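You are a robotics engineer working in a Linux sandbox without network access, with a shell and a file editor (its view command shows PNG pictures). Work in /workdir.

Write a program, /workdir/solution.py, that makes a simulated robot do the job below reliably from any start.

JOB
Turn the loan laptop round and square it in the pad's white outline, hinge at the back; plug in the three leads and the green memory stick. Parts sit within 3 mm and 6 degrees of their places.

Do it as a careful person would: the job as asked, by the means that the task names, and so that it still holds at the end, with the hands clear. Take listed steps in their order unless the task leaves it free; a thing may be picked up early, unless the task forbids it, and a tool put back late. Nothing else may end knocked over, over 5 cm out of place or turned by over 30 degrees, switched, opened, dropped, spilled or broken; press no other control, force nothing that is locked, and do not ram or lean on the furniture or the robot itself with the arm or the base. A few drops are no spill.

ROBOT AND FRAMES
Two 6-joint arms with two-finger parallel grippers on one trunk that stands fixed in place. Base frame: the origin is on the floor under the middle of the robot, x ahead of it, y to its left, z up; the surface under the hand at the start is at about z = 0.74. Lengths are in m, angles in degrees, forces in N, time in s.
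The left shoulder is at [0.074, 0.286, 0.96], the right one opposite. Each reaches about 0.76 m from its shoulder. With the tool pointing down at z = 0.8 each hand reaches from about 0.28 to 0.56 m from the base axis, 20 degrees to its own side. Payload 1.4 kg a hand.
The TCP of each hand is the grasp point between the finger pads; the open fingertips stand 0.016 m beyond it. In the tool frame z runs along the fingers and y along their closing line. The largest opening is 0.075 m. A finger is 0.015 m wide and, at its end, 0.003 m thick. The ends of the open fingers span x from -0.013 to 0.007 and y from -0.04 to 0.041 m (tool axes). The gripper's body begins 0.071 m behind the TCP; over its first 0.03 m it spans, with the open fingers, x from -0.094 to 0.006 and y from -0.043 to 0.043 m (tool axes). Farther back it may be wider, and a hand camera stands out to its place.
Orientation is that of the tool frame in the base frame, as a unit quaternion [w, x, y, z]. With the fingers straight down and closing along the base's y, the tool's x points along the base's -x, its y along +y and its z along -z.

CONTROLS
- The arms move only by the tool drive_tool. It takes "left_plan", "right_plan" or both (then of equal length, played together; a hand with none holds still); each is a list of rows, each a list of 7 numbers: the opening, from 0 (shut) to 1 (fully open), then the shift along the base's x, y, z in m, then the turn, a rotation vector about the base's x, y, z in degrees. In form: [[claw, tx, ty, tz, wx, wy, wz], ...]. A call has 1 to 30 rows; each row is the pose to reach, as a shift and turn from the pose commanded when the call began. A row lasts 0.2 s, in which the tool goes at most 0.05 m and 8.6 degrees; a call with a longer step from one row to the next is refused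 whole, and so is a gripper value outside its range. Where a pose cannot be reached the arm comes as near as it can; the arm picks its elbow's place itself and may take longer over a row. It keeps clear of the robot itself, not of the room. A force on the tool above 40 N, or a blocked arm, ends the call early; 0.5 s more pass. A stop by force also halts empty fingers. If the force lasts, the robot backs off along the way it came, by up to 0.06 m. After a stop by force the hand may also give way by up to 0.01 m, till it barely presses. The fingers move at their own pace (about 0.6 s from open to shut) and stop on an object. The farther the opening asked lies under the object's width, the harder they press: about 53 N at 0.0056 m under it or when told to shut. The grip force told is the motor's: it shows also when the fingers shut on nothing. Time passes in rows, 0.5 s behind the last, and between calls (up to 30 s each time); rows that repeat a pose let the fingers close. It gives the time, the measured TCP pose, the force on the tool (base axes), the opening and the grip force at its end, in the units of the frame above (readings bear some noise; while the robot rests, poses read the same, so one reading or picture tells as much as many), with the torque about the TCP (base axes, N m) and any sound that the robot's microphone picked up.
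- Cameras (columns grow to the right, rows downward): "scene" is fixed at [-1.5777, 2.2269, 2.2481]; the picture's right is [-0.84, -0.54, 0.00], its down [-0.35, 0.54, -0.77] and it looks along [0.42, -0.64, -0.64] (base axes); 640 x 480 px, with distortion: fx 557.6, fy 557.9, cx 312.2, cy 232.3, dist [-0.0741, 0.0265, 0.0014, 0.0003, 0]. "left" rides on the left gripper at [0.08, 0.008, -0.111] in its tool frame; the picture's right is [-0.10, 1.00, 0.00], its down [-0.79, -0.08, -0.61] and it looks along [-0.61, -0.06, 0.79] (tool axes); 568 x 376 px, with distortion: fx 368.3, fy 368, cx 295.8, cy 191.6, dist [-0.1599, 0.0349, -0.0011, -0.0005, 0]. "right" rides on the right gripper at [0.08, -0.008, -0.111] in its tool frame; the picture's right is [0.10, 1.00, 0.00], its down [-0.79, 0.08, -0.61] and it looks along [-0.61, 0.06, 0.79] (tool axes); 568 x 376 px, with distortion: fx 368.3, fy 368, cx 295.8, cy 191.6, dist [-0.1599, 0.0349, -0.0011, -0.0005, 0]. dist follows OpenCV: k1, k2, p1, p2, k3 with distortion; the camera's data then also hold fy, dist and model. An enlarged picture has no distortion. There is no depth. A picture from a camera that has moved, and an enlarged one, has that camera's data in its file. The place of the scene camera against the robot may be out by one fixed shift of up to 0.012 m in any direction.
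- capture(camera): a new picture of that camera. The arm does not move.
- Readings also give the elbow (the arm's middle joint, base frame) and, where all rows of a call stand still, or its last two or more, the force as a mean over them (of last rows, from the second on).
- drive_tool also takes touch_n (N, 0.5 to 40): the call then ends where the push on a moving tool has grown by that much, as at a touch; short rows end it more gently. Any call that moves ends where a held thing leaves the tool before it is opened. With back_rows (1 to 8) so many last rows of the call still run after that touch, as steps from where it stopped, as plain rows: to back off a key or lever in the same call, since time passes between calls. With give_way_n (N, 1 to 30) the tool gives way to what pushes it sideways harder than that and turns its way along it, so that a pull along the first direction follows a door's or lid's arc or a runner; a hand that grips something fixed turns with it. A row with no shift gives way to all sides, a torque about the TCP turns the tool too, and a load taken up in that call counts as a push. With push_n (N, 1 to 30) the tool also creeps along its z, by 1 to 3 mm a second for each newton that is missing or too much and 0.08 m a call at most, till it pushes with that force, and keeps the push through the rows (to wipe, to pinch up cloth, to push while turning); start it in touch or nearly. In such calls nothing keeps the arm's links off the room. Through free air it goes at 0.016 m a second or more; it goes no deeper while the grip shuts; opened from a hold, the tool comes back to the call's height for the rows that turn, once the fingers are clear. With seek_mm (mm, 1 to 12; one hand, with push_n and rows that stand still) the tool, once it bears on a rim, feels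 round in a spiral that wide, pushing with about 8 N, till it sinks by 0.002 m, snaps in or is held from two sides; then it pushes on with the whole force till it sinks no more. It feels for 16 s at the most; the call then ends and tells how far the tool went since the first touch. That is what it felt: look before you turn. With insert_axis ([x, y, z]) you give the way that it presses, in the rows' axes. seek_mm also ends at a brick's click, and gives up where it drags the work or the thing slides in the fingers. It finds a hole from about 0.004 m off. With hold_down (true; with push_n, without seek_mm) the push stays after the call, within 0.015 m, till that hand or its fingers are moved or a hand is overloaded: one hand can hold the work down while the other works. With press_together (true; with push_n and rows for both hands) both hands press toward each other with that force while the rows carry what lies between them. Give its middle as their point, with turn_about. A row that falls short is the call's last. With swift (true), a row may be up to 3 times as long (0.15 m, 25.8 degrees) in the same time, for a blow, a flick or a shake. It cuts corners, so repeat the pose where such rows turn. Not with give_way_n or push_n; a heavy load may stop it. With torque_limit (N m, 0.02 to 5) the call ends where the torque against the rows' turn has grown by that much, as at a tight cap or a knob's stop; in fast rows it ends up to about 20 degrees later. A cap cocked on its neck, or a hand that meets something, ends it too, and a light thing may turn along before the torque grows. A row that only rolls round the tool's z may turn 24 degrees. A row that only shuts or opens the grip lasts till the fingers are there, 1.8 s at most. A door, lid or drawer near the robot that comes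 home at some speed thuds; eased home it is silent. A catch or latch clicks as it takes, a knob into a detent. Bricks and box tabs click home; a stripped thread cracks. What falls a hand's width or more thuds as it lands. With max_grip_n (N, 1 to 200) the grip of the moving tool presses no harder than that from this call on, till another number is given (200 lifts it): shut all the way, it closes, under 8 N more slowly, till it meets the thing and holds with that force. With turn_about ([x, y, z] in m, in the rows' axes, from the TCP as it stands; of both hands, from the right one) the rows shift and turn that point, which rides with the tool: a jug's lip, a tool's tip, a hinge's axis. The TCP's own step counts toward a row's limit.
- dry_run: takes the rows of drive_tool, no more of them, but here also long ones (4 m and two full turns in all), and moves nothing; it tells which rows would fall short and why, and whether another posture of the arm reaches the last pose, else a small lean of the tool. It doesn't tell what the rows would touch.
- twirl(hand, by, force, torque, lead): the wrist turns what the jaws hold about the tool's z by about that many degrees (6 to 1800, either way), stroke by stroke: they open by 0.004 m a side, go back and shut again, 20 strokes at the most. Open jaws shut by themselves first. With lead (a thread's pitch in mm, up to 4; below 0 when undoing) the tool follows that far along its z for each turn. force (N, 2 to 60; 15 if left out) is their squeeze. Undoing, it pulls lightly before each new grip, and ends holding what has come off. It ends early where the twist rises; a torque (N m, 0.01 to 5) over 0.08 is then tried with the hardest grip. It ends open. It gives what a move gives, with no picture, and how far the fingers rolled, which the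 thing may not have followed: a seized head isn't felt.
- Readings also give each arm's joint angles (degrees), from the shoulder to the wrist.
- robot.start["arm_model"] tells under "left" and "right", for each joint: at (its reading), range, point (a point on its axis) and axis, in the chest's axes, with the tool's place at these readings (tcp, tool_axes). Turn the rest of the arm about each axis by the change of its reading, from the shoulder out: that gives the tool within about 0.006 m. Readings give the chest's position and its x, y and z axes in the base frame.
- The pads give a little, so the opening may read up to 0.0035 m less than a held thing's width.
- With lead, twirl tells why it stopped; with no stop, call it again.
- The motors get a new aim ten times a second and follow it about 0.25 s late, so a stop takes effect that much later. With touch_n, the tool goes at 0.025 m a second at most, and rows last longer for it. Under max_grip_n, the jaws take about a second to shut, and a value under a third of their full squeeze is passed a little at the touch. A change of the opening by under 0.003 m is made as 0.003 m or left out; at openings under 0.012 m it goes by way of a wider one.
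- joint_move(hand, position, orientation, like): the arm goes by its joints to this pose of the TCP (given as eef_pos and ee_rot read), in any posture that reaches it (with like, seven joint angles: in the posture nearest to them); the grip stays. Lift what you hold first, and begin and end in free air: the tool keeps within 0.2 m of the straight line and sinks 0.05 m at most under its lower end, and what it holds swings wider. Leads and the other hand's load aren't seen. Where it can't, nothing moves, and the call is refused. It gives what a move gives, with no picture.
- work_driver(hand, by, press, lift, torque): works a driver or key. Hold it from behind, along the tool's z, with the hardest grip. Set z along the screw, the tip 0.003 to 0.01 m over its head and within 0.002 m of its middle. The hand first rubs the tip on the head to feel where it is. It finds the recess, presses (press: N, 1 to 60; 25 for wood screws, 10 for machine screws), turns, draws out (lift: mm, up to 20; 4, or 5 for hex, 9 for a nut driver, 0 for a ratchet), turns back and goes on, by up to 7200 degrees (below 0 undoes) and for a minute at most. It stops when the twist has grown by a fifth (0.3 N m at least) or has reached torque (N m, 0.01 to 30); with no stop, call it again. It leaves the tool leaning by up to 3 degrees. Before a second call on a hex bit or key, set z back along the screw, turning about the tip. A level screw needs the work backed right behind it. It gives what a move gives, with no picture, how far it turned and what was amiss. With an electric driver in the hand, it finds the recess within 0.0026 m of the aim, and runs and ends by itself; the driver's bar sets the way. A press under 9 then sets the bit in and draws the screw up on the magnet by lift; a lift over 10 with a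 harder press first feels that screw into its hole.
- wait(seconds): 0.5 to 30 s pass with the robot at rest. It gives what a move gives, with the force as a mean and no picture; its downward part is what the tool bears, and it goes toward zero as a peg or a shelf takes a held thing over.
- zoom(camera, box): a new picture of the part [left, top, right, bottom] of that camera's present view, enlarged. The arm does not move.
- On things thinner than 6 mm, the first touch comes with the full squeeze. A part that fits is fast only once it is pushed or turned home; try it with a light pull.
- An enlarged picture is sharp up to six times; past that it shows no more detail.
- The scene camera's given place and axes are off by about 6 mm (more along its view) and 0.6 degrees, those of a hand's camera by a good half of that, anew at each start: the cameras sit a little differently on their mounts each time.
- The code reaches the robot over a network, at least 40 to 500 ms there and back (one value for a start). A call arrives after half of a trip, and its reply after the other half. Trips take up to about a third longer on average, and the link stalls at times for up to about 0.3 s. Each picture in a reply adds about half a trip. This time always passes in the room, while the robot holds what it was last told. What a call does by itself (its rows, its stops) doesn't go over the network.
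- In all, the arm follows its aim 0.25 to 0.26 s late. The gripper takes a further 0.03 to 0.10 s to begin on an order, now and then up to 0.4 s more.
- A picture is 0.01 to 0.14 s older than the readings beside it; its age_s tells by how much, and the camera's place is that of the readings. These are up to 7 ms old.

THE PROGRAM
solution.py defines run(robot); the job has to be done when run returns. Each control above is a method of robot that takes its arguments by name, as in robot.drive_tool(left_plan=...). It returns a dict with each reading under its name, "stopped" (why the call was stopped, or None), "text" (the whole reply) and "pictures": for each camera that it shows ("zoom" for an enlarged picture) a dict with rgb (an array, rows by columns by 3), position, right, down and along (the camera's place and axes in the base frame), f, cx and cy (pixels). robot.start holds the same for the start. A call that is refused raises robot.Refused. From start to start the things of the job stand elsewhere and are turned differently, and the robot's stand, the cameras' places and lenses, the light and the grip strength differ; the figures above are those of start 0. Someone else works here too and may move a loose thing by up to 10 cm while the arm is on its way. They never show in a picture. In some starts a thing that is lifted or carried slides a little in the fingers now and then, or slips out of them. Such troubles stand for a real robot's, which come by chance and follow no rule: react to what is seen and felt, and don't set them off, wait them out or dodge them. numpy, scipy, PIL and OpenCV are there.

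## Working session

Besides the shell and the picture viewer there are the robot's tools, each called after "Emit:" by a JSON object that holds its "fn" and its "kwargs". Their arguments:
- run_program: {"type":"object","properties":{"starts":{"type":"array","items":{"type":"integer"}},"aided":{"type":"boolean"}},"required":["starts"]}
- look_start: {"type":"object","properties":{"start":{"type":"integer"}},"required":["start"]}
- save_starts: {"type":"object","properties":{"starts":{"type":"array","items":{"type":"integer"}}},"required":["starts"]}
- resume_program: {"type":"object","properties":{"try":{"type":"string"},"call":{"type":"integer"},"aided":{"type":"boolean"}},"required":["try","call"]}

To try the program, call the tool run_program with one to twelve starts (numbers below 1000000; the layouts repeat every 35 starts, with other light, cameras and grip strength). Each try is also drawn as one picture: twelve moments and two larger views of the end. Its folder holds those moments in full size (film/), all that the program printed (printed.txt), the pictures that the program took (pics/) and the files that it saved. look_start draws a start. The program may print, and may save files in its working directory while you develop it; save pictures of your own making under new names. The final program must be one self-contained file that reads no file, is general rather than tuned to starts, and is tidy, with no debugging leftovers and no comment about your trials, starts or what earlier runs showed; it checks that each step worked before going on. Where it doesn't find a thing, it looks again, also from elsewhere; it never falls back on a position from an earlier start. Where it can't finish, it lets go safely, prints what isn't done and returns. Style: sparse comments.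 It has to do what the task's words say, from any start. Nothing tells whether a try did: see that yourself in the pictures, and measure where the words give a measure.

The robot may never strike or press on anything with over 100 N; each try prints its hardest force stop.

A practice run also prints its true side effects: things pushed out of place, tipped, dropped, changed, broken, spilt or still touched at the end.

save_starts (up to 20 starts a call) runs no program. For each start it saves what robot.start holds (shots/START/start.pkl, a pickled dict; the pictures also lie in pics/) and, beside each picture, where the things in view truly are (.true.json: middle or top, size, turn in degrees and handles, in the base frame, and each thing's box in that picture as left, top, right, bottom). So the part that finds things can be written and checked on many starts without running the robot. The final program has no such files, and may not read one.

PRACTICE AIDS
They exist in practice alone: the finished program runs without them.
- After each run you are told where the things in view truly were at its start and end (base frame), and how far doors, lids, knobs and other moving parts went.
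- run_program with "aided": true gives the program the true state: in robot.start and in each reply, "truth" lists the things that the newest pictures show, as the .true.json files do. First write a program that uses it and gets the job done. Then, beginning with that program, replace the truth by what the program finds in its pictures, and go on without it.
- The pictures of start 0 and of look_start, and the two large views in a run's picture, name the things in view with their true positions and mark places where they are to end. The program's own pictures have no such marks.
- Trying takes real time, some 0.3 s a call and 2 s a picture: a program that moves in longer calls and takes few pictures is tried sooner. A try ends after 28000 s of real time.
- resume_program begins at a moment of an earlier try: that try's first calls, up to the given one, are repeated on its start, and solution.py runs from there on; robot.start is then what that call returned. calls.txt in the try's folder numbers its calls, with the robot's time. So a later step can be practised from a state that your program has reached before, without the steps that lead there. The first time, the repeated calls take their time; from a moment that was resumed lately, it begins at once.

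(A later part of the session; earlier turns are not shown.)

```bash
cd /workdir && wc -l src/*.py solution.py && cat solution.py | sed -n 1,420p
```

```text
   246 src/a_arm.py
   379 src/b_view.py
   185 src/b_wparts.py
   206 src/c_world.py
   162 src/d_look.py
   199 src/e_push.py
   396 src/f_plug.py
    62 src/z_main.py
  1835 solution.py
  3670 total
"""Square the loan laptop in the pad's outline, then plug in its three leads and the memory stick.

Places are in the pad's frame (origin in the middle of the outline, x to the back) unless named otherwise.
"""
import contextlib
import copy
import functools
import itertools

import cv2
import numpy as np
from scipy.ndimage import gaussian_filter1d, map_coordinates
from scipy.spatial.transform import Rotation

DEG = np.pi / 180
EX, EY, EZ = np.eye(3)
DOWN = np.diag([-1.0, 1.0, -1.0])
norm = np.linalg.norm

OPENING = 0.075
FINGERTIP = np.array([0.005, 0, 0.016])
FINGER = np.array([[x, side * y, z] for side in (-1, 1) for x, y, z in (
    (0.001, 0.003, 0), (-0.006, 0.003, 0), (0.002, 0.007, -0.017), (-0.014, 0.007, -0.017))])
STIFFNESS = np.array([80.0, 80.0, 80.0, 10.0, 10.0, 10.0])
LAG = np.array([0.3, 0.7, 0.75, 0.6, 0.6, 0.55]) * DEG
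SLACK = np.array([0.15, 0.17, 0.22, 0.3, 0.3, 0.3]) * DEG


class Trouble(Exception):
    """A step did not work."""


def rmat(v):
    return Rotation.from_rotvec(v).as_matrix()


def rvec(R):
    return Rotation.from_matrix(R).as_rotvec()


def skew(a):
    return np.array([[0, -a[2], a[1]], [a[2], 0, -a[0]], [-a[1], a[0], 0]])


def about(axis, angle):
    K = skew(axis)
    return np.eye(3) + np.sin(angle) * K + (1 - np.cos(angle)) * K @ K


def rz(angle):
    return about(EZ, angle)


def wrap(angle):
    return (angle + np.pi) % (2 * np.pi) - np.pi


def unit(v):
    return v / (norm(v, axis=-1, keepdims=True) + 1e-12)


def compose(a, b):
    return a[0] + a[1] @ b[0], a[1] @ b[1]


def inverse(a):
    return -a[0] @ a[1], a[1].T


def camera_of(picture):
    return np.array(picture['position']), rmat(rvec(np.column_stack([picture[k] for k in ('right', 'down', 'along')])))


class Arm:
    """One soft arm, commanded joint by joint: q is where it reads, aim is what it was last told."""

    def __init__(self, robot, hand):
        self.robot, self.hand = robot, hand
        self.side = 1 if hand == 'left' else -1
        model, chest = robot.start['arm_model'][hand], np.array(robot.start['chest position'])
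        self.used = [i for i, a in enumerate(model['axis']) if norm(a) > 0.5]
        self.zero = np.array(model['at'])[self.used] * DEG
        self.limits = np.array(model['range'])[self.used] * DEG
        self.points = np.array(model['point'])[self.used] + chest
        self.axes = unit(np.array(model['axis'])[self.used])
        self.tcp = np.array(model['tcp']) + chest
        self.tool = rmat(rvec(np.array(model['tool_axes']).T))
        tcp, R, _, P = self.chain(np.array([0, 0, 90, 90, 90, 0]) * DEG)
        self.shoulder, self.upper, self.fore = P[1], P[2] - P[1], P[3] - P[2]
        self.drop = P[3, 2] - P[4, 2]
        self.wrist = (np.array([P[3, 0], P[3, 1], P[4, 2]]) - tcp) @ R
        self.read(robot.start)
        self.mount = self.mounting(robot.start['pictures'][hand])
        self.aim, self.claw, self.extra = self.q.copy(), min(1.0, self.gap / OPENING), np.zeros((2, 6))

    def chain(self, q):
        """Base-frame TCP, tool axes, Jacobian and joint places."""
        R, t, axes, points = np.eye(3), np.zeros(3), [], []
        for axis, point, angle in zip(self.axes, self.points, q - self.zero):
            axes.append(R @ axis)
            points.append(R @ point + t)
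            turn = about(axis, angle)
            t, R = t + R @ (point - turn @ point), R @ turn
        tcp, axes, points = R @ self.tcp + t, np.array(axes), np.array(points)
        return tcp, R @ self.tool, np.vstack([np.cross(axes, tcp - points).T, axes.T]), points

    def solve(self, p, R):
        """Joint angles for base-frame poses, and their least distance from a limit (below 0: out of reach)."""
        w = p + R @ self.wrist - self.points[0]
        heading = np.arctan2(w[..., 1], w[..., 0])
        out = np.stack([np.cos(heading), np.sin(heading), 0 * heading], -1)
        across = np.cross(EZ, out)
        z = R[..., 2]
        pitch = np.arctan2((z * out).sum(-1), z[..., 2]) % (2 * np.pi)
        r = norm(w[..., :2], axis=-1) - (self.shoulder - self.points[0])[0] - self.drop * np.sin(pitch)
        h = w[..., 2] + (self.points[0] - self.shoulder)[2] - self.drop * np.cos(pitch)
        a, b = norm(self.upper), norm(self.fore)
        cos = (r * r + h * h - a * a - b * b) / (2 * a * b)
        bend = np.arccos(np.clip(cos, -1, 1))
        lift = np.arctan2(r, h) - np.arctan2(b * np.sin(bend), a + b * np.cos(bend))
        elbow = bend + np.arctan2(self.fore[2], self.fore[0])
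        hinge = np.cos(pitch)[..., None] * out - np.sin(pitch)[..., None] * EZ
        roll = np.arctan2((R[..., 1] * hinge).sum(-1), (R[..., 0] * hinge).sum(-1))
        lean = np.arcsin(np.clip((z * across).sum(-1), -1, 1))
        q = np.stack([-self.side * heading, lift, elbow, pitch - lift - elbow,
                      np.pi / 2 + self.side * lean, self.side * roll], -1)
        margin = np.minimum(q - self.limits[:, 0], self.limits[:, 1] - q).min(-1)
        return q, np.minimum(margin, np.where(cos < 1, bend - 15 * DEG, -cos))

    def read(self, reply):
        self.q = np.array(reply[self.hand + '_joint angles'])[self.used] * DEG
        self.gap = reply[self.hand + '_finger_gap']
        self.refine(reply[self.hand + '_eef_pos'], Rotation.from_quat(np.roll(reply[self.hand + '_ee_rot'], -1)).as_matrix())

    def refine(self, told_tcp, told_axes):
        """Bring the joint angles into line with a reading of the tool's pose."""
        tcp, R, J, _ = self.chain(self.q)
        weight = np.repeat([1 / 1e-4, 1 / 1.2e-3], 3)
        error, J = np.r_[told_tcp - tcp, rvec(told_axes @ R.T)] * weight, J * weight[:, None]
        self.q = self.q + np.linalg.solve(J.T @ J + np.eye(6) / 7e-4 ** 2, J.T @ error)

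    def mounting(self, picture):
        return compose(inverse(self.chain(self.q)[:2]), camera_of(picture))

    def catch_up(self, picture):
        """The soft joints may creep on after a move; the camera's place tells how far."""
        if norm(self.mounting(picture)[0] - self.mount[0]) > 0.0005:
            self.refine(*compose(camera_of(picture), inverse(self.mount)))

    def rows(self, aims):
        p0, R0 = self.chain(self.aim)[:2]
        poses = [self.chain(aim)[:2] for aim in aims]
        return [[self.claw, *map(float, p - p0), *map(float, rvec(R @ R0.T) / DEG)] for p, R in poses]

    def ramp(self, goal, least=1, start=None, pace=1.0):
        start = self.aim if start is None else start
        p0, R0 = self.chain(start)[:2]
        p, R, J, _ = self.chain(goal)
        speed = np.maximum(np.abs(J @ (goal - start)), np.abs(self.chain(start)[2] @ (goal - start)))
        n = max(least, int(np.ceil(max(norm(speed[:3]) / 0.035, norm(speed[3:]) / (7 * DEG)) / pace)))
        return [start + (goal - start) * k / n for k in range(1, n + 1)]

    def load(self, force, q=None, point=FINGERTIP):
        """The lead that the aim needs for this point of the tool to press with this force."""
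        _, R, J, _ = self.chain(self.q if q is None else q)
        return J.T @ np.r_[force, np.cross(R @ point, force)] / STIFFNESS

    def lag(self, q):
        """How far friction holds each joint back; the shoulder's grows with its load."""
        return LAG + np.eye(6)[1] * 0.7 * DEG * max(np.sin(q[1]), 0)

    def lead(self, q, way):
        """How far the aim has to be ahead of joints that come to q this way."""
        return (0.92 * self.lag(q) + np.where(way > 0, *self.extra)) * np.clip(way / SLACK, -1, 1)

    def learn(self, q, way):
        """Adapt the lead to how far the joints stopped short of q."""
        short = np.clip(way / SLACK, -1, 1) * np.clip(q - self.q, -0.6 * DEG, 0.6 * DEG)
        self.extra = np.clip(self.extra + 0.6 * short * [way > 0, way < 0], -0.6 * LAG, DEG)

    def step(self, shift):
        """The joints' turn that shifts the tool by a little."""
        return np.linalg.solve(self.chain(self.q)[2], np.r_[shift, 0, 0, 0])


class Body:
    """Both arms, and the calls that move them."""

    def __init__(self, robot):
        self.robot = robot
        self.left, self.right = self.arms = [Arm(robot, hand) for hand in ('left', 'right')]
        self.reply, self.snapped = robot.start, False

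    def take(self, reply):
        self.reply = reply
        self.snapped |= 'snap' in reply.get('heard', '')
        for arm in self.arms:
            arm.read(reply)

    def anchor(self, arm, q):
        """Go to q by an absolute move, after which the aim is known."""
        p, R = arm.chain(q)[:2]
        like = np.zeros(7)
        like[arm.used] = q / DEG
        turn = np.roll(Rotation.from_matrix(R).as_quat(), 1)
        self.take(self.robot.joint_move(hand=arm.hand, position=p.tolist(), orientation=turn.tolist(),
                                        like=like.tolist()))
        arm.aim = q.copy()

    def play(self, plans, hold=0, **options):
        """Play lists of aims for one arm or both."""
        length = max(map(len, plans.values())) + hold
        plans = {arm: aims + aims[-1:] * (length - len(aims)) for arm, aims in plans.items()}
        for k in range(0, length, 30):
            self.take(self.robot.drive_tool(**{arm.hand + '_plan': arm.rows(aims[k:k + 30])
                                               for arm, aims in plans.items()}, **options))
            for arm, aims in plans.items():
                arm.aim = aims[k:k + 30][-1].copy()
            why = self.reply['stopped'] or next((key for key in self.reply if 'out of reach' in key), None)
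            if why:
                for arm in plans:
                    self.recover(arm)
                raise Trouble(f'a move ended early: {why}')

    def recover(self, arm):
        """After a move that was cut short, get clear of the trunk and make the aim known again."""
        shift = lambda *way: {arm.hand + '_plan': [[arm.claw, *way, 0, 0, 0]]}
        for _ in range(5):
            if "robot's body" not in self.robot.dry_run(**shift(0, 0, 0.04))['text']:
                with contextlib.suppress(self.robot.Refused):
                    return self.anchor(arm, np.clip(arm.q, arm.limits[:, 0] + 0.5 * DEG, arm.limits[:, 1] - 0.5 * DEG))
            self.take(self.robot.drive_tool(**shift(0.01, 0, 0.012)))

    def can_go(self, arm, *path):
        return 'every row is in reach' in self.robot.dry_run(**{arm.hand + '_plan': arm.rows(path)})

    def go(self, arm, *path, hold=2, pace=1.0):
        aims = [arm.aim]
        for q in path[:-1]:
            aims += arm.ramp(q, start=aims[-1], pace=pace)
        last = path[-1] + arm.lead(path[-1], path[-1] - (path[-2] if len(path) > 1 else arm.q))
        self.play({arm: aims[1:] + arm.ramp(last, start=aims[-1], pace=pace)}, hold)

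    def grip(self, arm, width, hold=3):
        arm.claw = width / OPENING
        self.play({arm: [arm.aim]}, hold)


PAD_LOW, PAD_HIGH = np.array([-0.18, -0.225]), np.array([0.24, 0.375])
OUTLINE = np.array([0.116, 0.167])
HALF = np.array([0.11, 0.161])
LID, FEET, FILLET = 0.0265, 0.0028, 0.004
TABLE = -0.001


def disk(r):
    return cv2.getStructuringElement(cv2.MORPH_ELLIPSE, (2 * r + 1, 2 * r + 1))


def finger_mask(hand, claw, shape):
    c = claw
    near = [(293 - 93 * c, 148 + 4 * c), (298 - 86 * c, 170), (298 - 86 * c, 376), (150 - 40 * c, 376),
            (195 - 133 * c, 300), (272 - 95 * c, 195)]
    far = [(297 + 96 * c, 148 - 8 * c), (292 + 98 * c, 170), (300 + 112 * c, 376), (420 + 100 * c, 376),
           (402 + 158 * c, 320), (385 + 135 * c, 272 - 17 * c), (315 + 105 * c, 192 - 22 * c)]
    mask = np.zeros(shape, np.uint8)
    for outline in (np.array(near, float), np.array(far, float)):
        if hand == 'right':
            outline[:, 0] = 588 - outline[:, 0]
        cv2.fillPoly(mask, [outline.round().astype(np.int32)], 1)
    mask[318:, int(130 - 130 * c):int(490 + 80 * c)] = 1
    return cv2.dilate(mask, disk(15)) > 0


class View:
    """A hand camera's picture; p and R are the camera's place in the pad's frame."""

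    def __init__(self, picture, arm, whole=None):
        self.arm, self.q = arm, arm.q.copy()
        self.rgb = picture['rgb'].astype(np.float32)
        self.f = np.array([picture['f'], picture.get('fy', picture['f'])])
        self.c = np.array([picture['cx'], picture['cy']])
        self.dist = np.array(picture.get('dist', np.zeros(5)), float)
        self.mount, self.mount_axes = arm.mounting(picture)
        self.p, self.R, self.laptop, self.boxes, self.ports = np.zeros(3), np.eye(3), np.zeros(3), [], {}
        shape = self.rgb.shape[:2]
        if whole is None:
            self.free = ~finger_mask(arm.hand, min(1.0, arm.gap / OPENING), shape)
        else:
            grid = np.stack(np.meshgrid(np.arange(shape[1]), np.arange(shape[0])), -1)
            self.free = whole.inside(whole.free, whole.pixels(self.rays(grid)))
        self.free[:3] = self.free[-3:] = self.free[:, :3] = self.free[:, -3:] = False
        self.soft = cv2.GaussianBlur(self.rgb, (0, 0), 1.2) + 1
        self.hue = np.log(self.soft[..., 2] / self.soft[..., 0])
        lit = self.free & (self.soft[..., 1] > min(20, 0.22 * np.median(self.soft[self.free, 1])))
        self.grey_hue, self.pad_hue = self.hues(self.hue[lit]) if whole is None else (whole.grey_hue, whole.pad_hue)
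        self.blue = lit & (self.hue > (self.grey_hue + self.pad_hue) / 2 + 0.04) & (self.hue < self.pad_hue + 0.3)
        self.warm = self.rgb[..., 0] - self.rgb[..., 2] * np.exp(-self.pad_hue)
        self.lum = self.rgb.mean(2)
        self.level = np.median(self.lum[self.blue]) if self.blue.sum() > 500 else 0.5 * np.median(self.lum[lit])
        self.yellow = self.rgb[..., 0] - self.rgb[..., 2] * np.exp(-self.grey_hue)
        self.tint = self.level * np.log((self.rgb[..., 0] + 3) / (self.rgb[..., 2] + 3))

    @staticmethod
    def hues(hue):
        """Blue-to-red ratios (as logarithms) of the grey things and of the pad."""
        split, grey, pad = -0.03, -0.27, 0.21
        for _ in range(4):
            low, high = hue[(hue < split) & (hue > split - 0.45)], hue[(hue > split) & (hue < split + 0.45)]
            if len(low) > 2000:
                grey = np.median(low)
            pad = np.median(high) if len(high) > 2000 else grey + 0.48
            split = np.clip((grey + pad) / 2, -0.2, 0.15)
        return grey, pad

    def pixels(self, Q):
        z = np.maximum(Q[..., 2], 1e-3)
        x, y = Q[..., 0] / z, Q[..., 1] / z
        k1, k2, p1, p2, k3 = self.dist
        r2 = np.minimum(x * x + y * y, 2.0)
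        k = 1 + r2 * (k1 + r2 * (k2 + r2 * k3))
        return np.stack([x * k + 2 * p1 * x * y + p2 * (r2 + 2 * x * x),
                         y * k + p1 * (r2 + 2 * y * y) + 2 * p2 * x * y], -1) * self.f + self.c

    def project(self, P):
        return self.pixels((P - self.p) @ self.R)

    def rays(self, uv):
        d = (np.asarray(uv, float) - self.c) / self.f
        x, y = d[..., 0], d[..., 1]
        k1, k2, p1, p2, k3 = self.dist
        for _ in range(10 if self.dist.any() else 0):
            r2 = x * x + y * y
            k = 1 + r2 * (k1 + r2 * (k2 + r2 * k3))
            x, y = ((d[..., 0] - 2 * p1 * x * y - p2 * (r2 + 2 * x * x)) / k,
                    (d[..., 1] - p1 * (r2 + 2 * y * y) - 2 * p2 * x * y) / k)
        return np.stack([x, y, np.ones_like(x)], -1)

    def behind(self, P, z=0.0):
        """Where the lines of sight through P reach the height z."""
        return self.p + (P - self.p) * ((z - self.p[2]) / np.minimum(P[..., 2] - self.p[2], -1e-3))[..., None]

    @staticmethod
    def sample(image, uv):
        return map_coordinates(image, [uv[..., 1], uv[..., 0]], order=1, cval=0.0)

    @staticmethod
    def inside(mask, uv):
        u, (h, w) = np.round(uv).astype(int), mask.shape
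        ok = (u[..., 0] >= 0) & (u[..., 0] < w) & (u[..., 1] >= 0) & (u[..., 1] < h)
        return ok & mask[u[..., 1].clip(0, h - 1), u[..., 0].clip(0, w - 1)]

    def shows(self, P):
        return self.inside(self.free, self.project(P)) & ((P - self.p) @ self.R[:, 2] > 0.03) & ~self.blocked(P)

    def blocked(self, P):
        return np.any([np.zeros(P.shape[:-1])] + [hidden_by_box(self.p, P, *box) for box in self.boxes], 0)

    def cover(self, a, b, radius):
        """Rule out the part of the picture that a rod from a to b hides."""
        mask = np.zeros(self.free.shape, np.uint8)
        for P in np.linspace(a, b, 12):
            Q = (P - self.p) @ self.R
            if Q[2] > 0.03 and norm(Q[:2]) < 1.6 * Q[2]:
                cv2.circle(mask, tuple(int(u) for u in self.pixels(Q)), int(self.f[0] * radius / Q[2]), 1, -1)
        self.free &= mask == 0
        self.blue &= self.free

    def across(self, P, T, N):
        """Pixels of edge points, the directions along and across the edge, and pixels per metre across."""
        uv = self.project(P)
        along = unit(self.project(P + 1e-4 * T) - uv)
        normal = along[:, ::-1] * [1, -1]
        scale = ((self.project(P + 1e-4 * N) - uv) * normal).sum(1) / 1e-4
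        return uv, along, normal * np.where(scale < 0, -1, 1)[:, None], np.abs(scale)

    def profiles(self, image, uv, along, normal, reach):
        steps = np.arange(-2 * reach - 20, 2 * reach + 21) / 2
        S = uv[:, None] + steps[None, :, None] * normal[:, None]
        return steps, sum(self.sample(image, S + j * along[:, None]) for j in range(-2, 3)) / 5

    def probe(self, P, T, N, image, reach, ridge=False):
        """The strongest falling edge (or bright ridge) across each model point."""
        uv, along, normal, scale = self.across(P, T, N)
        steps, profile = self.profiles(image, uv, along, normal, reach)
        if ridge:
            response, width = np.zeros_like(profile), 0.0018 * scale
            for low, high, sigma in ((-1, 1.6, 2.6), (1.6, 2.6, 4.2), (2.6, 3.8, 6.4), (3.8, np.inf, 9.0)):
                i = (width > low) & (width <= high)
                response[i] = -2 * sigma ** 2 * gaussian_filter1d(profile[i], sigma, order=2, mode='nearest')
        else:
            response = -5.5 * gaussian_filter1d(profile, 2.2, order=1, mode='nearest')
        offset, strength = peaks(steps, response, reach)
        hit = uv + offset[:, None] * normal
        strength *= self.inside(self.free, hit + 3 * normal) & self.inside(self.free, hit - 3 * normal)
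        return hit, normal, scale, strength


def peaks(steps, response, reach):
    """Place and height of each row's best peak within reach; the height is 0 where there is none."""
    weight = np.where(np.abs(steps) <= reach, 1 - 0.4 * (steps / reach) ** 2, 0)
    i, row = (response * weight).argmax(1).clip(1, len(steps) - 2), np.arange(len(response))
    for _ in range(2):
        here = response[row, i]
        i = (i + (response[row, i + 1] > here) * 1 - (response[row, i - 1] > here) * 1).clip(1, len(steps) - 2)
    a, b, c = response[row, i - 1], response[row, i], response[row, i + 1]
    offset = steps[i] + 0.25 * (c - a) / np.maximum(2 * b - a - c, 1e-6)
    found = (b >= a) & (b >= c) & (np.abs(offset) < reach)
    return np.where(found, offset, 0), np.where(found, b, 0)


def best_match(image, template):
    """The score of the template's best place in the image, and that place from the image's middle."""
    score = cv2.matchTemplate(image.astype(np.float32), template.astype(np.float32), cv2.TM_CCOEFF_NORMED)
    j, i = np.add(np.unravel_index(score[1:-1, 1:-1].argmax(), score[1:-1, 1:-1].shape), 1)
    place = [k - (len(line) - 1) / 2 + (line[k + 1] - line[k - 1]) / max(4 * line[k] - 2 * line[k - 1] - 2 * line[k + 1], 1e-6)
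             for k, line in ((i, score[j]), (j, score[:, i]))]
    return score[j, i], np.array(place)
```

```bash
cd /workdir && sed -n 420,830p solution.py
```

```text
def fingertip_pixel(view):
    """Where the picture shows the tip of the shut fingers against a plain ground, or None."""
    u, v = np.meshgrid(np.arange(-14, 15), np.arange(-6, 17))
    template = np.tanh(np.maximum(0.94 * (np.abs(u) - 4.2 - 0.35 * v), -v))
    x, y = view.pixels((FINGERTIP - view.mount) @ view.mount_axes).astype(int)
    score, place = best_match(view.lum[y - 26:y + 37, x - 34:x + 35], template)
    return place + [x, y] if score > 0.95 and view.arm.gap < 0.001 else None


def edge(a, b, normal, step):
    """Points, tangents and outward normals along a straight edge."""
    a, b = np.array(a, float), np.array(b, float)
    n = max(2, int(norm(b - a) / step))
    return np.stack([a + (b - a) * ((np.arange(n) + 0.5) / n)[:, None], np.tile(unit(b - a), (n, 1)),
                     np.tile(np.array(normal, float), (n, 1))])


def frame(low, high, margin, step):
    (x0, y0), (x1, y1), m = low, high, margin
    return np.hstack([edge((x0, y0 + m, 0), (x0, y1 - m, 0), -EX, step), edge((x1, y0 + m, 0), (x1, y1 - m, 0), EX, step),
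                      edge((x0 + m, y0, 0), (x1 - m, y0, 0), -EY, step), edge((x0 + m, y1, 0), (x1 - m, y1, 0), EY, step)])


PAD_EDGE = frame(PAD_LOW, PAD_HIGH, 0.01, 0.007)
PAD_LINE = frame(-OUTLINE, OUTLINE, 0.012, 0.005)
LABEL_EDGE = frame((-0.09, -0.14), (-0.06, -0.07), 0.003, 0.005) + np.array([LID * EZ, 0 * EZ, 0 * EZ])[:, None]
HINGE_EDGE = edge((0.1046, -0.115, LID - 0.0012), (0.1046, 0.115, LID - 0.0012), EX, 0.007)
RIM, LINE, TOP, HINGE, LABEL, FOOT, PORT = range(7)
WEIGHT = np.array([0.2, 0.2, 0.2, 0.2, 0.2, 0.05, 8.0])


def from_laptop(pose, P):
    return P @ rz(pose[2]).T + [pose[0], pose[1], 0]


def to_laptop(pose, P):
    return (P - [pose[0], pose[1], 0]) @ rz(pose[2])


def on_pad(P, margin=0.0):
    return ((P[..., :2] > PAD_LOW + margin) & (P[..., :2] < PAD_HIGH - margin)).all(-1)


def near_line(view, P, pixels):
    return np.abs((np.abs(P[:, :2]) - OUTLINE).max(1)) < 0.0025 + pixels * norm(P - view.p, axis=1) / view.f[0]


def hidden_by_box(camera, P, middle, R, half):
    Q = (P - middle) @ R
    d = (camera - middle) @ R - Q
    d[np.abs(d) < 1e-9] = 1e-9
    a, b = (-half - Q) / d, (half - Q) / d
    return np.maximum(np.minimum(a, b).max(-1), 0) < np.maximum(a, b).min(-1)


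def laptop_box(pose):
    return np.r_[pose[:2], 0], rz(pose[2]), np.r_[HALF + 0.003, LID]


def laptop_edges(camera):
    """The shut laptop's edges, by kind, for a camera at this place in the laptop's frame."""
    a = np.linspace(0, np.pi / 2, 8)
    section = np.vstack([[0, FEET], np.column_stack([FILLET * (np.cos(a) - 1), LID + FILLET * (np.sin(a) - 1)])])
    edges = [(HINGE, HINGE_EDGE), (LABEL, LABEL_EDGE)]
    for axis, sign in ((0, -1), (0, 1), (1, -1), (1, 1)):
        out, along, span = sign * np.eye(3)[axis], np.eye(3)[1 - axis], HALF[1 - axis] - 0.011
        i = ((HALF[axis] + section[:, 0] - camera @ out) / (camera[2] - section[:, 1])).argmax()
        middle = out * (HALF[axis] + section[i, 0]) + section[i, 1] * EZ
        beside_hinge = (axis, sign) == (0, 1) and i > 0
        for u0, u1 in ((-span, -0.13), (0.13, span)) if beside_hinge else ((-span, span),):
            edges.append((TOP if i else FOOT, edge(middle + u0 * along, middle + u1 * along, out, 0.005)))
    return edges


def marks_in_view(view, pose):
    """The edges that this view should show: kind, points in their own frame, and in the pad's with their directions."""
    for kind, (P, T, N) in [(RIM, PAD_EDGE), (LINE, PAD_LINE)] + laptop_edges(to_laptop(pose, view.p)):
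        W, group = P, (np.abs(N[:, 1]) > 0.5) + 2 * (kind > LINE)
        if kind > LINE:
            W, T, N = from_laptop(pose, P), T @ rz(pose[2]).T, N @ rz(pose[2]).T
        seen = view.shows(W) & (np.abs((unit(np.cross(T, view.p - W)) * N).sum(1)) > 0.27)
        seen &= unit(view.p - W)[:, 2] > (0.3 if kind == HINGE else 0.15)
        if kind <= LINE:
            seen &= ~hidden_by_box(view.p, W, *laptop_box(pose))
        elif kind in (TOP, FOOT):
            ground = view.behind(W)
            seen &= on_pad(ground, 0.008) & ~near_line(view, ground + 0.002 * N, 4)
        yield kind, group[seen], P[seen], W[seen], T[seen], N[seen]


def match_marks(view, pose, reach):
    """Pair the edges with the picture, and tell which ought to show. Groups: the pad's across x and y, then the laptop's."""
    parts = []
    for kind, group, P, W, T, N in marks_in_view(view, pose):
        image, least = {RIM: (view.warm, 0.2), LINE: (view.lum, 0.25), TOP: (view.warm, 0.12), FOOT: (view.tint, 0.1),
                        HINGE: (view.lum, 0.25), LABEL: (view.yellow, 0.2)}[kind]
        hit, normal, scale, strength = view.probe(W, T, -N if kind == RIM else N, image, reach, kind == LINE)
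        found = strength > least * view.level
        if kind == LINE:
            aside = (0.003 * scale + 4)[:, None] * normal
            found &= view.inside(view.blue, hit + aside) | view.inside(view.blue, hit - aside)
        elif kind == HINGE:
            found &= view.sample(view.lum, hit + 2 * normal) < 0.65 * view.sample(view.lum, hit - 4 * normal)
            found &= ~view.inside(view.blue, hit - 4 * normal)
        elif kind != LABEL:
            found &= view.inside(view.blue, hit + 4.5 * normal)
        if kind in (TOP, FOOT):
            found &= ~near_line(view, view.behind(view.p + view.rays(hit) @ view.R.T), 2)
        due = (kind != FOOT) & (view.sample(view.soft[..., 2], view.project(W) + 6 * normal) > max(0.6 * view.level, 22))
        parts.append((P, hit, normal, found, due, np.full(len(P), kind), group))
    return [np.concatenate(column) for column in zip(*parts)]


def pad_guesses(view, span, tilt):
    """Camera poses round the present one that explain the blue pad and its white line, best first."""
    blue = cv2.morphologyEx(view.blue.astype(np.uint8), cv2.MORPH_OPEN, disk(1))
    _, labels, stats, _ = cv2.connectedComponentsWithStats(blue)
    blue = (stats[:, 4] > 150)[labels] & (labels > 0)
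    if blue.sum() < 2000:
        return []
    full = cv2.morphologyEx(blue.astype(np.uint8), cv2.MORPH_CLOSE, disk(8))
    red = cv2.GaussianBlur(view.rgb[..., 0], (0, 0), 0.8)
    ridge = cv2.morphologyEx(red, cv2.MORPH_TOPHAT, disk(8))
    clear = cv2.erode(view.free.astype(np.uint8), disk(5), borderValue=0) > 0

    def pick(mask, count):
        y, x = np.nonzero(mask)
        return np.column_stack([x, y])[np.linspace(0, len(x) - 1, min(count, len(x))).astype(int)]

    line = pick((full > 0) & (ridge > 0.45 * (red - ridge) + 8) & view.free, 200)
    rim, inner = pick((full > cv2.erode(full, disk(1))) & clear, 300), pick(blue, 200)
    gy, gx = np.gradient(cv2.GaussianBlur(full.astype(np.float32), (0, 0), 2.5))
    out = -unit(np.column_stack([gx[rim[:, 1], rim[:, 0]], gy[rim[:, 1], rim[:, 0]]]))
    rays, cuts, rows = view.rays(np.vstack([line, rim, inner])), np.cumsum([len(line), len(rim)]), np.arange(len(rim))

    def flat(rays, x):
        r, p = rays @ (rmat(x[3:]) @ view.R).T, view.p + x[:3]
        return p[:2] + r[:, :2] * p[2] / np.maximum(-r[:, 2:], 0.05)

    at, aside, beyond = (flat(view.rays(rim + d), np.zeros(6)) for d in (0, out[:, ::-1] * [1, -1], out))
    normal = unit(aside - at)[:, ::-1] * [1, -1]
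    normal *= np.sign((normal * (beyond - at)).sum(1))[:, None]
    axis = np.abs(normal).argmax(1)
    side, square = np.where(normal[rows, axis] > 0, PAD_HIGH[axis], PAD_LOW[axis]), np.abs(normal).max(1) > 0.92

    def misses(x, shift=np.zeros(2)):
        on_line, on_rim, within = (g + shift[..., None, :] for g in np.split(flat(rays, x), cuts))
        d = np.abs(on_line) - OUTLINE
        past = np.maximum(PAD_LOW - on_rim, on_rim - PAD_HIGH)[..., rows, 1 - axis] > 0.03
        return (np.where(d.max(-1) > 0, norm(np.maximum(d, 0), axis=-1), d.max(-1)),
                np.where(square & ~past, on_rim[..., rows, axis] - side, 1.0),
                np.maximum(np.maximum(PAD_LOW - within, within - PAD_HIGH).max(-1), 0))

    def score(d, scale):
        a, b, c = (1 / (1 + (e / scale) ** 2) for e in d)
        return 1.5 * a.sum(-1) + b.sum(-1) + 3 * (c - 1).sum(-1)

    steps = np.arange(-span, span + 1e-6, 0.02)
    shifts = np.stack(np.meshgrid(steps, steps), -1).reshape(-1, 2)
    sigma, guesses = np.array([span, span, 0.012, tilt, tilt, tilt]), []
    for turn in np.vstack([np.zeros(3), tilt * np.eye(3), -tilt * np.eye(3)]):
        scores = score(misses(np.r_[0, 0, 0, turn], shifts), 0.02)
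        for _ in range(2):
            x = np.r_[shifts[scores.argmax()], 0, turn]
            scores[norm(shifts - x[:2], axis=1) < 0.05] = -np.inf
            for scale in (0.025, 0.02, 0.015, 0.01, 0.007, 0.005, 0.004, 0.003):
                r, J = linearise(lambda y: np.concatenate(misses(y)), x, 1e-5)
                w = 0.05 / (1 + (r / scale) ** 2) ** 2 / scale ** 2 * (np.abs(J).max(1) < 50)
                x = x - np.linalg.solve(J.T @ (J * w[:, None]) + np.diag(sigma ** -2), J.T @ (w * r) + x / sigma ** 2)
            guesses.append((score(misses(x), 0.004) - 3 * ((x / sigma)[2:] ** 2).sum(), x))
    best = []
    for _, x in sorted(guesses, key=lambda guess: -guess[0]):
        if all(norm(x[:3] - other[:3]) + 0.4 * norm(x[3:] - other[3:]) > 0.015 for other in best):
            best.append(x)
    return best[:3]


def linearise(function, x, step=1e-6):
    r = function(x)
    return r, np.column_stack([(function(x + step * e) - r) / step for e in np.eye(len(x))])


def laptop_guesses(view):
    """Poses (but for half a turn) at which the laptop would hide what is missing of the blue, best first."""
    cell, n = 0.004, 225
    steps = (np.arange(n) - n // 2) * cell
    middle = (PAD_LOW + PAD_HIGH) / 2
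    P = np.stack(np.broadcast_arrays(middle[0] + steps[None], middle[1] + steps[:, None], LID / 2), -1)
    uv, seen = view.project(P), view.shows(P)
    blue = view.inside(cv2.morphologyEx(view.blue.astype(np.uint8), cv2.MORPH_CLOSE, disk(4)) > 0, uv) & seen
    evidence = ((seen & ~blue & on_pad(view.behind(P), 0.01)) - 1.5 * blue).astype(np.float32)
    found = []
    for angle in np.arange(0, 180, 2.5):
        M = cv2.getRotationMatrix2D((n // 2, n // 2), angle, 1)
        turned = cv2.warpAffine(evidence, M, (n, n))
        inner, outer = (cv2.boxFilter(turned, -1, tuple(int(k) * 2 + 1 for k in (HALF + m) / cell), normalize=False,
                                      borderType=cv2.BORDER_CONSTANT) for m in (0.004, 0.03))
        _, top, _, at = cv2.minMaxLoc(1.5 * inner - 0.5 * outer)
        place = middle + (cv2.invertAffineTransform(M) @ [*at, 1] - n // 2) * cell
        found.append((top, np.r_[place, angle * DEG]))
    best = []
    for top, pose in sorted(found, key=lambda item: -item[0]):
        if top > 300 and all(abs(wrap(2 * (pose[2] - other[2]))) > 20 * DEG for other in best):
            best.append(pose)
    return best[:2]


class Part:
    """A plug or the stick. Its frame: origin in the middle of its body, y toward its metal nose, z up."""

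    LYING = np.array([0.005, 0.005, 0.001, 0.5 * DEG, 0.5 * DEG, 10 * DEG])

    def __init__(self, name, body, nose, fillet, port_x, port_size):
        self.name, self.colour, self.corded = name, name.split()[0], 'lead' in name
        self.half, self.nose, self.fillet = np.array(body) / 2000, nose / 1000, fillet / 1000
        self.port, self.port_size = np.array([port_x / 1000, -HALF[1], 0.0106]), np.array(port_size) / 1000
        self.round = port_size[0] == port_size[1]
        self.least = {'black': 0.1, 'white': 0.045}.get(self.colour, 0.15)
        self.pose, self.grasp, self.home, self.twist = None, None, False, 0.0
        self.whereabouts = self.port * [1.5, 1, 0] - 0.15 * EY

    def key(self, view):
        """An image in which this part is brighter than what lies round it."""
        red, green, blue = view.rgb.transpose(2, 0, 1)
        dark = np.minimum(red * np.exp(view.grey_hue) - 2 * blue, -blue)
        return {'black': dark, 'white': blue, 'yellow': view.yellow, 'green': 2 * (green - red)}[self.colour]

    def box(self, pose):
        """A box round the body, the nose and the boot: its middle, axes and half sizes."""
        back = 0.02 * self.corded
        return pose[0] + pose[1][:, 1] * (self.nose - back) / 2, pose[1], self.half + [0.001, (self.nose + back) / 2, 0.001]

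    def seat(self, laptop):
        return from_laptop(laptop, self.port - self.half[1] * EY), rz(laptop[2]) @ about(EY, -self.twist)

    def silhouette(self, camera, step=0.001):
        """Points, tangents and outward normals of the rounded body's outline, for a camera here in its frame."""
        corners = np.array(list(itertools.product((-1, 1), repeat=3))) * (self.half - self.fillet)
        ahead = unit(-camera)
        side = unit(np.cross(ahead, [0.3, 0.5, -0.2]))
        flat = (corners - camera) @ np.array([side, np.cross(ahead, side)]).T / ((corners - camera) @ ahead)[:, None]
        hull = corners[cv2.convexHull(flat.astype(np.float32) * 1000, returnPoints=False).ravel()]
        following = np.roll(hull, -1, 0)
        normals = unit(np.cross(hull - camera, following - camera))
        normals *= np.sign(normals @ camera)[:, None]
        P, N = [], []
        for a, b, before, normal in zip(hull, following, np.roll(normals, 1, 0), normals):
            bend, run = int(norm(normal - before) * self.fillet / step + 0.7), int(norm(b - a) / step) + 1
            P += [a] * bend + list(np.linspace(a, b, run))
            N += list(unit(np.linspace(before, normal, bend + 2)[1:-1])) + [normal] * run
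        N = np.array(N)
        P = np.array(P) + self.fillet * N
        rays = unit(P - camera)
        boot = np.outer(-self.half[1] - np.linspace(0.001, 0.016, 6), EY) - camera
        keep = ~(self.corded & (norm(np.cross(rays[:, None], boot), axis=-1).min(1) < 0.0052))
        return P[keep], unit(np.cross(N, rays))[keep], N[keep]

    def fit(self, view, pose, sigma, reaches=(0.007, 0.004, 0.002, 0.001, 0.0006), pinched=False):
        """The pose near this one (sigma: shifts and turns in its own axes) whose outline best fits the picture.

        Also gives the share of the outline that was found. Of a pinched part only the ends count.
        """
        image, x, (p0, R0) = self.key(view), np.zeros(6), pose
        least = self.least * view.level
        moved = lambda y: (p0 + R0 @ y[:3], R0 @ rmat(y[3:]))
        for reach in reaches:
            p, R = moved(x)
            P, T, N = self.silhouette((view.p - p) @ R)
            seen = np.abs(N[:, 0]) < 0.4 if pinched else view.shows(p + P @ R.T)
            if seen.sum() < 6:
                return pose, 0.0
            P, T, N, per_metre = P[seen], T[seen], N[seen], view.f[0] / norm(p - view.p)
            uv, along, normal, _ = view.across(p + P @ R.T, T @ R.T, N @ R.T)
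            pixels = max(3, int(round(reach * per_metre)))
            steps, profile = view.profiles(image, uv, along, normal, pixels)
            blur = max(2.2, 0.0004 * per_metre)
            offset, strength = peaks(steps, -2.5 * blur * gaussian_filter1d(profile, blur, order=1, mode='nearest'), pixels)
            hit, scale = uv + offset[:, None] * normal, reach / 2.5

            def misses(y):
                p, R = moved(y)
                return ((view.project(p + P @ R.T) - hit) * normal).sum(1) / per_metre

            for _ in range(3):
                r, J = linearise(misses, x)
                w = 0.3 * np.minimum(strength / (2 * least), 1) ** 2 / (1 + (r / scale) ** 2) ** 2 / scale ** 2
                x = x - np.linalg.solve(J.T @ (J * w[:, None]) + np.diag(sigma ** -2.0), J.T @ (w * r) + x / sigma ** 2)
        return moved(x), np.mean((strength > least) & (np.abs(r) < max(0.0004, 1 / per_metre)))

    def lying(self, x, y, yaw):
        return np.array([x, y, self.half[2] + (0 if on_pad(np.array([x, y])) else TABLE)]), rz(yaw)

    def coloured(self, view, P, seen):
        """Which of these cells of the desk, a millimetre each, have this part's colour."""
        flat = cv2.remap(view.rgb, view.project(P).astype(np.float32), None, cv2.INTER_LINEAR, None, cv2.BORDER_REPLICATE)
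        red, green, blue = cv2.GaussianBlur(flat, (0, 0), 1).transpose(2, 0, 1) + 3
        hue, verdure = np.log(blue / red) - view.grey_hue, np.log(green / red) - 0.3 * view.grey_hue
        if self.colour in ('yellow', 'green'):
            return (hue < -0.45) & (verdure < 0.2) if self.colour == 'yellow' else (verdure > 0.25) & (green > 1.25 * blue)
        grey = (np.abs(hue) < 0.3) & (verdure < 0.2)
        bare = grey & seen & ~on_pad(P, -0.003)
        desk = np.percentile(blue[bare], 60) if bare.sum() > 500 else 1.8 * view.level
        for size, low, high in ((61, 0.6, 1.4), (41, 0.75, 1.15), (31, 0.8, 1.1)):
            weight = (bare & (blue > low * desk) & (blue < high * desk)).astype(np.float32)
            total, count = (cv2.blur(cv2.blur(image, (size, size)), (size, size)) for image in (weight * blue, weight))
            desk = (total + 0.01 * desk) / (count + 0.01)
        return grey & (blue < 0.53 * desk if self.colour == 'black' else blue > np.where(on_pad(P, 0.003), 0.8, 1.08) * desk)

    def sightings(self, P, mask):
        """Poses at which a patch of this part's size lies in the mask."""
        count, labels, stats, _ = cv2.connectedComponentsWithStats(cv2.morphologyEx(mask, cv2.MORPH_OPEN, disk(4)))
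        for i in range(1, count):
            if 0.5 < stats[i, 4] / (4e6 * self.half[0] * self.half[1]) < 3.2:
                cells = P[labels == i, :2]
                axis = np.linalg.eigh(np.cov(cells.T))[1][:, 1]
                yaw = wrap(2 * np.arctan2(-axis[0], axis[1])) / 2
                slack = np.ptp(cells @ axis) / 2 - self.half[1]
                for shift in (0, -0.6, 0.6) if slack > 0.007 else (0,):
                    for turn in (0, np.pi) if self.corded and abs(yaw) > 60 * DEG else (0,):
                        yield self.lying(*cells.mean(0) + shift * slack * axis, yaw + turn)

    def contrast(self, view, pose, may_hide=0):
        """How much the body stands out on its worst side (0 if more sides are hidden than may be), and how much its boot does."""
        (p, R), image, end = pose, self.key(view) / view.level, self.half[1]

        def shade(P):
            P = p + P @ R.T
            return np.median(view.sample(image, view.project(P))) if len(P) and view.shows(P).all() else np.nan

        line = lambda x, y0, y1, z=0.0: np.linspace([x, y0, z], [x, y1, z], 7)
        P, _, N = self.silhouette((view.p - p) @ R)
        ring, flank = P + 0.004 * N, np.abs(P[:, 1]) < end - 0.002
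        around = [shade(ring[flank & (side * P[:, 0] > 0)]) for side in (-1, 1)]
        around += [np.min([shade(line(x, y, y + 0.002)) for x in (-0.009, 0.009)]) for y in (end + 0.006, -end - 0.008)]
        body = shade(line(0, 0.004 - end, end - 0.004, self.half[2]))
        boot = [shade(line(x, -end - 0.022, -end - 0.01)) for x in (0, -0.011, 0.011)]
        return np.nan_to_num([body - np.sort(around)[-1 - min(may_hide, np.isnan(around).sum())], boot[0] - np.fmax(*boot[1:])])

    def find(self, view, middle, span, *hints):
        """Poses within span of middle at which the part seems to lie in this picture, best first."""
        steps = np.arange(-span - 0.04, span + 0.04, 0.001)
        P = np.stack(np.broadcast_arrays(middle[0] + steps[None], middle[1] + steps[:, None], self.half[2]), -1)
        seen = view.shows(P) & ~hidden_by_box(view.p, P, *laptop_box(view.laptop))
        mask, rated, best = self.coloured(view, P, seen) & seen, [], []
        for i, guess in enumerate((*hints, *self.sightings(P, mask.astype(np.uint8)))):
            pose, share = self.fit(view, guess, self.LYING)
            body, boot = self.contrast(view, pose, int(i < len(hints)))
            spine = view.behind(pose[0] + np.linspace([0, -0.01, 0.004], [0, 0.01, 0.004], 9) @ pose[1].T, self.half[2])
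            if share > 0.35 and body > 3 * self.least and view.inside(mask, (spine - P[0, 0])[:, :2] * 1000).mean() > 0.6:
                rated.append((2 * share + min(body, 1) + self.corded * np.clip(boot / body, -1, 1), pose))
        for _, pose in sorted(rated, key=lambda item: -item[0]):
            if all(norm(pose[0] - other[0]) > 0.025 for other in best):
                best.append(pose)
        return best

    def port_pixel(self, view):
        """Where the picture shows the middle of this part's empty port, or None."""
        cell, size, laptop = 0.00025, self.port_size / 2, view.laptop
        way = to_laptop(laptop, view.p) - self.port
        if self.home or norm(way) > 0.3 or unit(way)[1] > -0.5:
            return None
        on_face = lambda u, v: from_laptop(laptop, self.port + np.multiply.outer(u, EX) + np.multiply.outer(v, EZ))
        shade = lambda u, v: view.sample(view.lum, view.project(on_face(u, v)))

        def match(low, high, reach):
            grid = lambda n: np.meshgrid(*(np.arange(round(a / cell) - n, round(b / cell) + n + 1) * cell for a, b in zip(low, high)))
            u, v = grid(0)
            rim = np.hypot(u, v) - size[0] if self.round else np.maximum(np.abs(u) - size[0], np.abs(v) - size[1])
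            score, place = best_match(shade(*grid(round(reach / cell))), np.tanh(rim * view.f[0] / norm(way)))
            du, dv = place * cell
            patch = shade(u + du, v + dv)
            dark = np.median(patch[rim < 0]) < 0.55 * np.percentile(patch[rim > 0.0005], 10)
            clear = view.shows(on_face(u + du, v + dv)[::len(u) - 1, ::len(u[0]) - 1] - 0.0005 * rz(laptop[2])[:, 1]).all()
            return score * dark, clear, view.project(on_face(du, dv))

        low, high = -size - 0.0018, size + 0.0018
        score, clear, pixel = match(low, high, 0.008)
        if score > (0.88 if clear else 0.93):
            return pixel
        if self.pose:
            # the held part and the nearer finger may leave only the port's upper front corner in sight
            score, _, pixel = match((low[0], size[1] - 0.0013), (high[0] if self.round else 0.002, high[1]), 0.005)
            return pixel if score > 0.85 else None


def make_parts():
    return [Part('black power lead', (13, 30, 13), 10, 2.5, 82, (5.8, 5.8)),
            Part('yellow network lead', (15, 30, 12), 13, 1.5, 30, (12.5, 8.5)),
            Part('white screen lead', (14, 30, 10), 6.5, 1.5, -22, (9.1, 3.1)),
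            Part('green memory stick', (18, 43, 10), 10, 1.8, -74, (12.6, 5.1))]


class World:
    """A Kalman filter over the pad's place, the laptop's pose and the errors of both arms and their cameras."""

    ORIGIN, YAW, LAPTOP = slice(0, 3), 3, slice(4, 7)
    PLAY = 0.13 * DEG

    def __init__(self, body):
        per_arm = np.r_[np.array([0.8, 0.8, 0.8, 2.2, 2.2, 2.8]) * DEG, [self.PLAY] * 6,
                        np.array([0.05, 0.05, 0.2, 0.2]) * DEG, [0.0028] * 3, [0.25 * DEG] * 3]
        self.P = np.diag(np.r_[0.15, 0.15, 0.002, 0.5 * DEG, 0.1, 0.1, 1.0, per_arm, per_arm] ** 2)
        self.x = np.zeros(len(self.P))
        self.x[self.ORIGIN] = 0.4, 0.15, 0.74 - TABLE  # only where the search for the pad begins
        self.at = {body.left: 7, body.right: 7 + len(per_arm)}
        for at in self.at.values():
            self.x[at + 12:at + 16] = np.array([0.03, 0.03, 0.3, 0.3]) * DEG
        self.seen_at = {arm: arm.q.copy() for arm in body.arms}
        self.found, self.parts, self.sighted = False, make_parts(), set()
```

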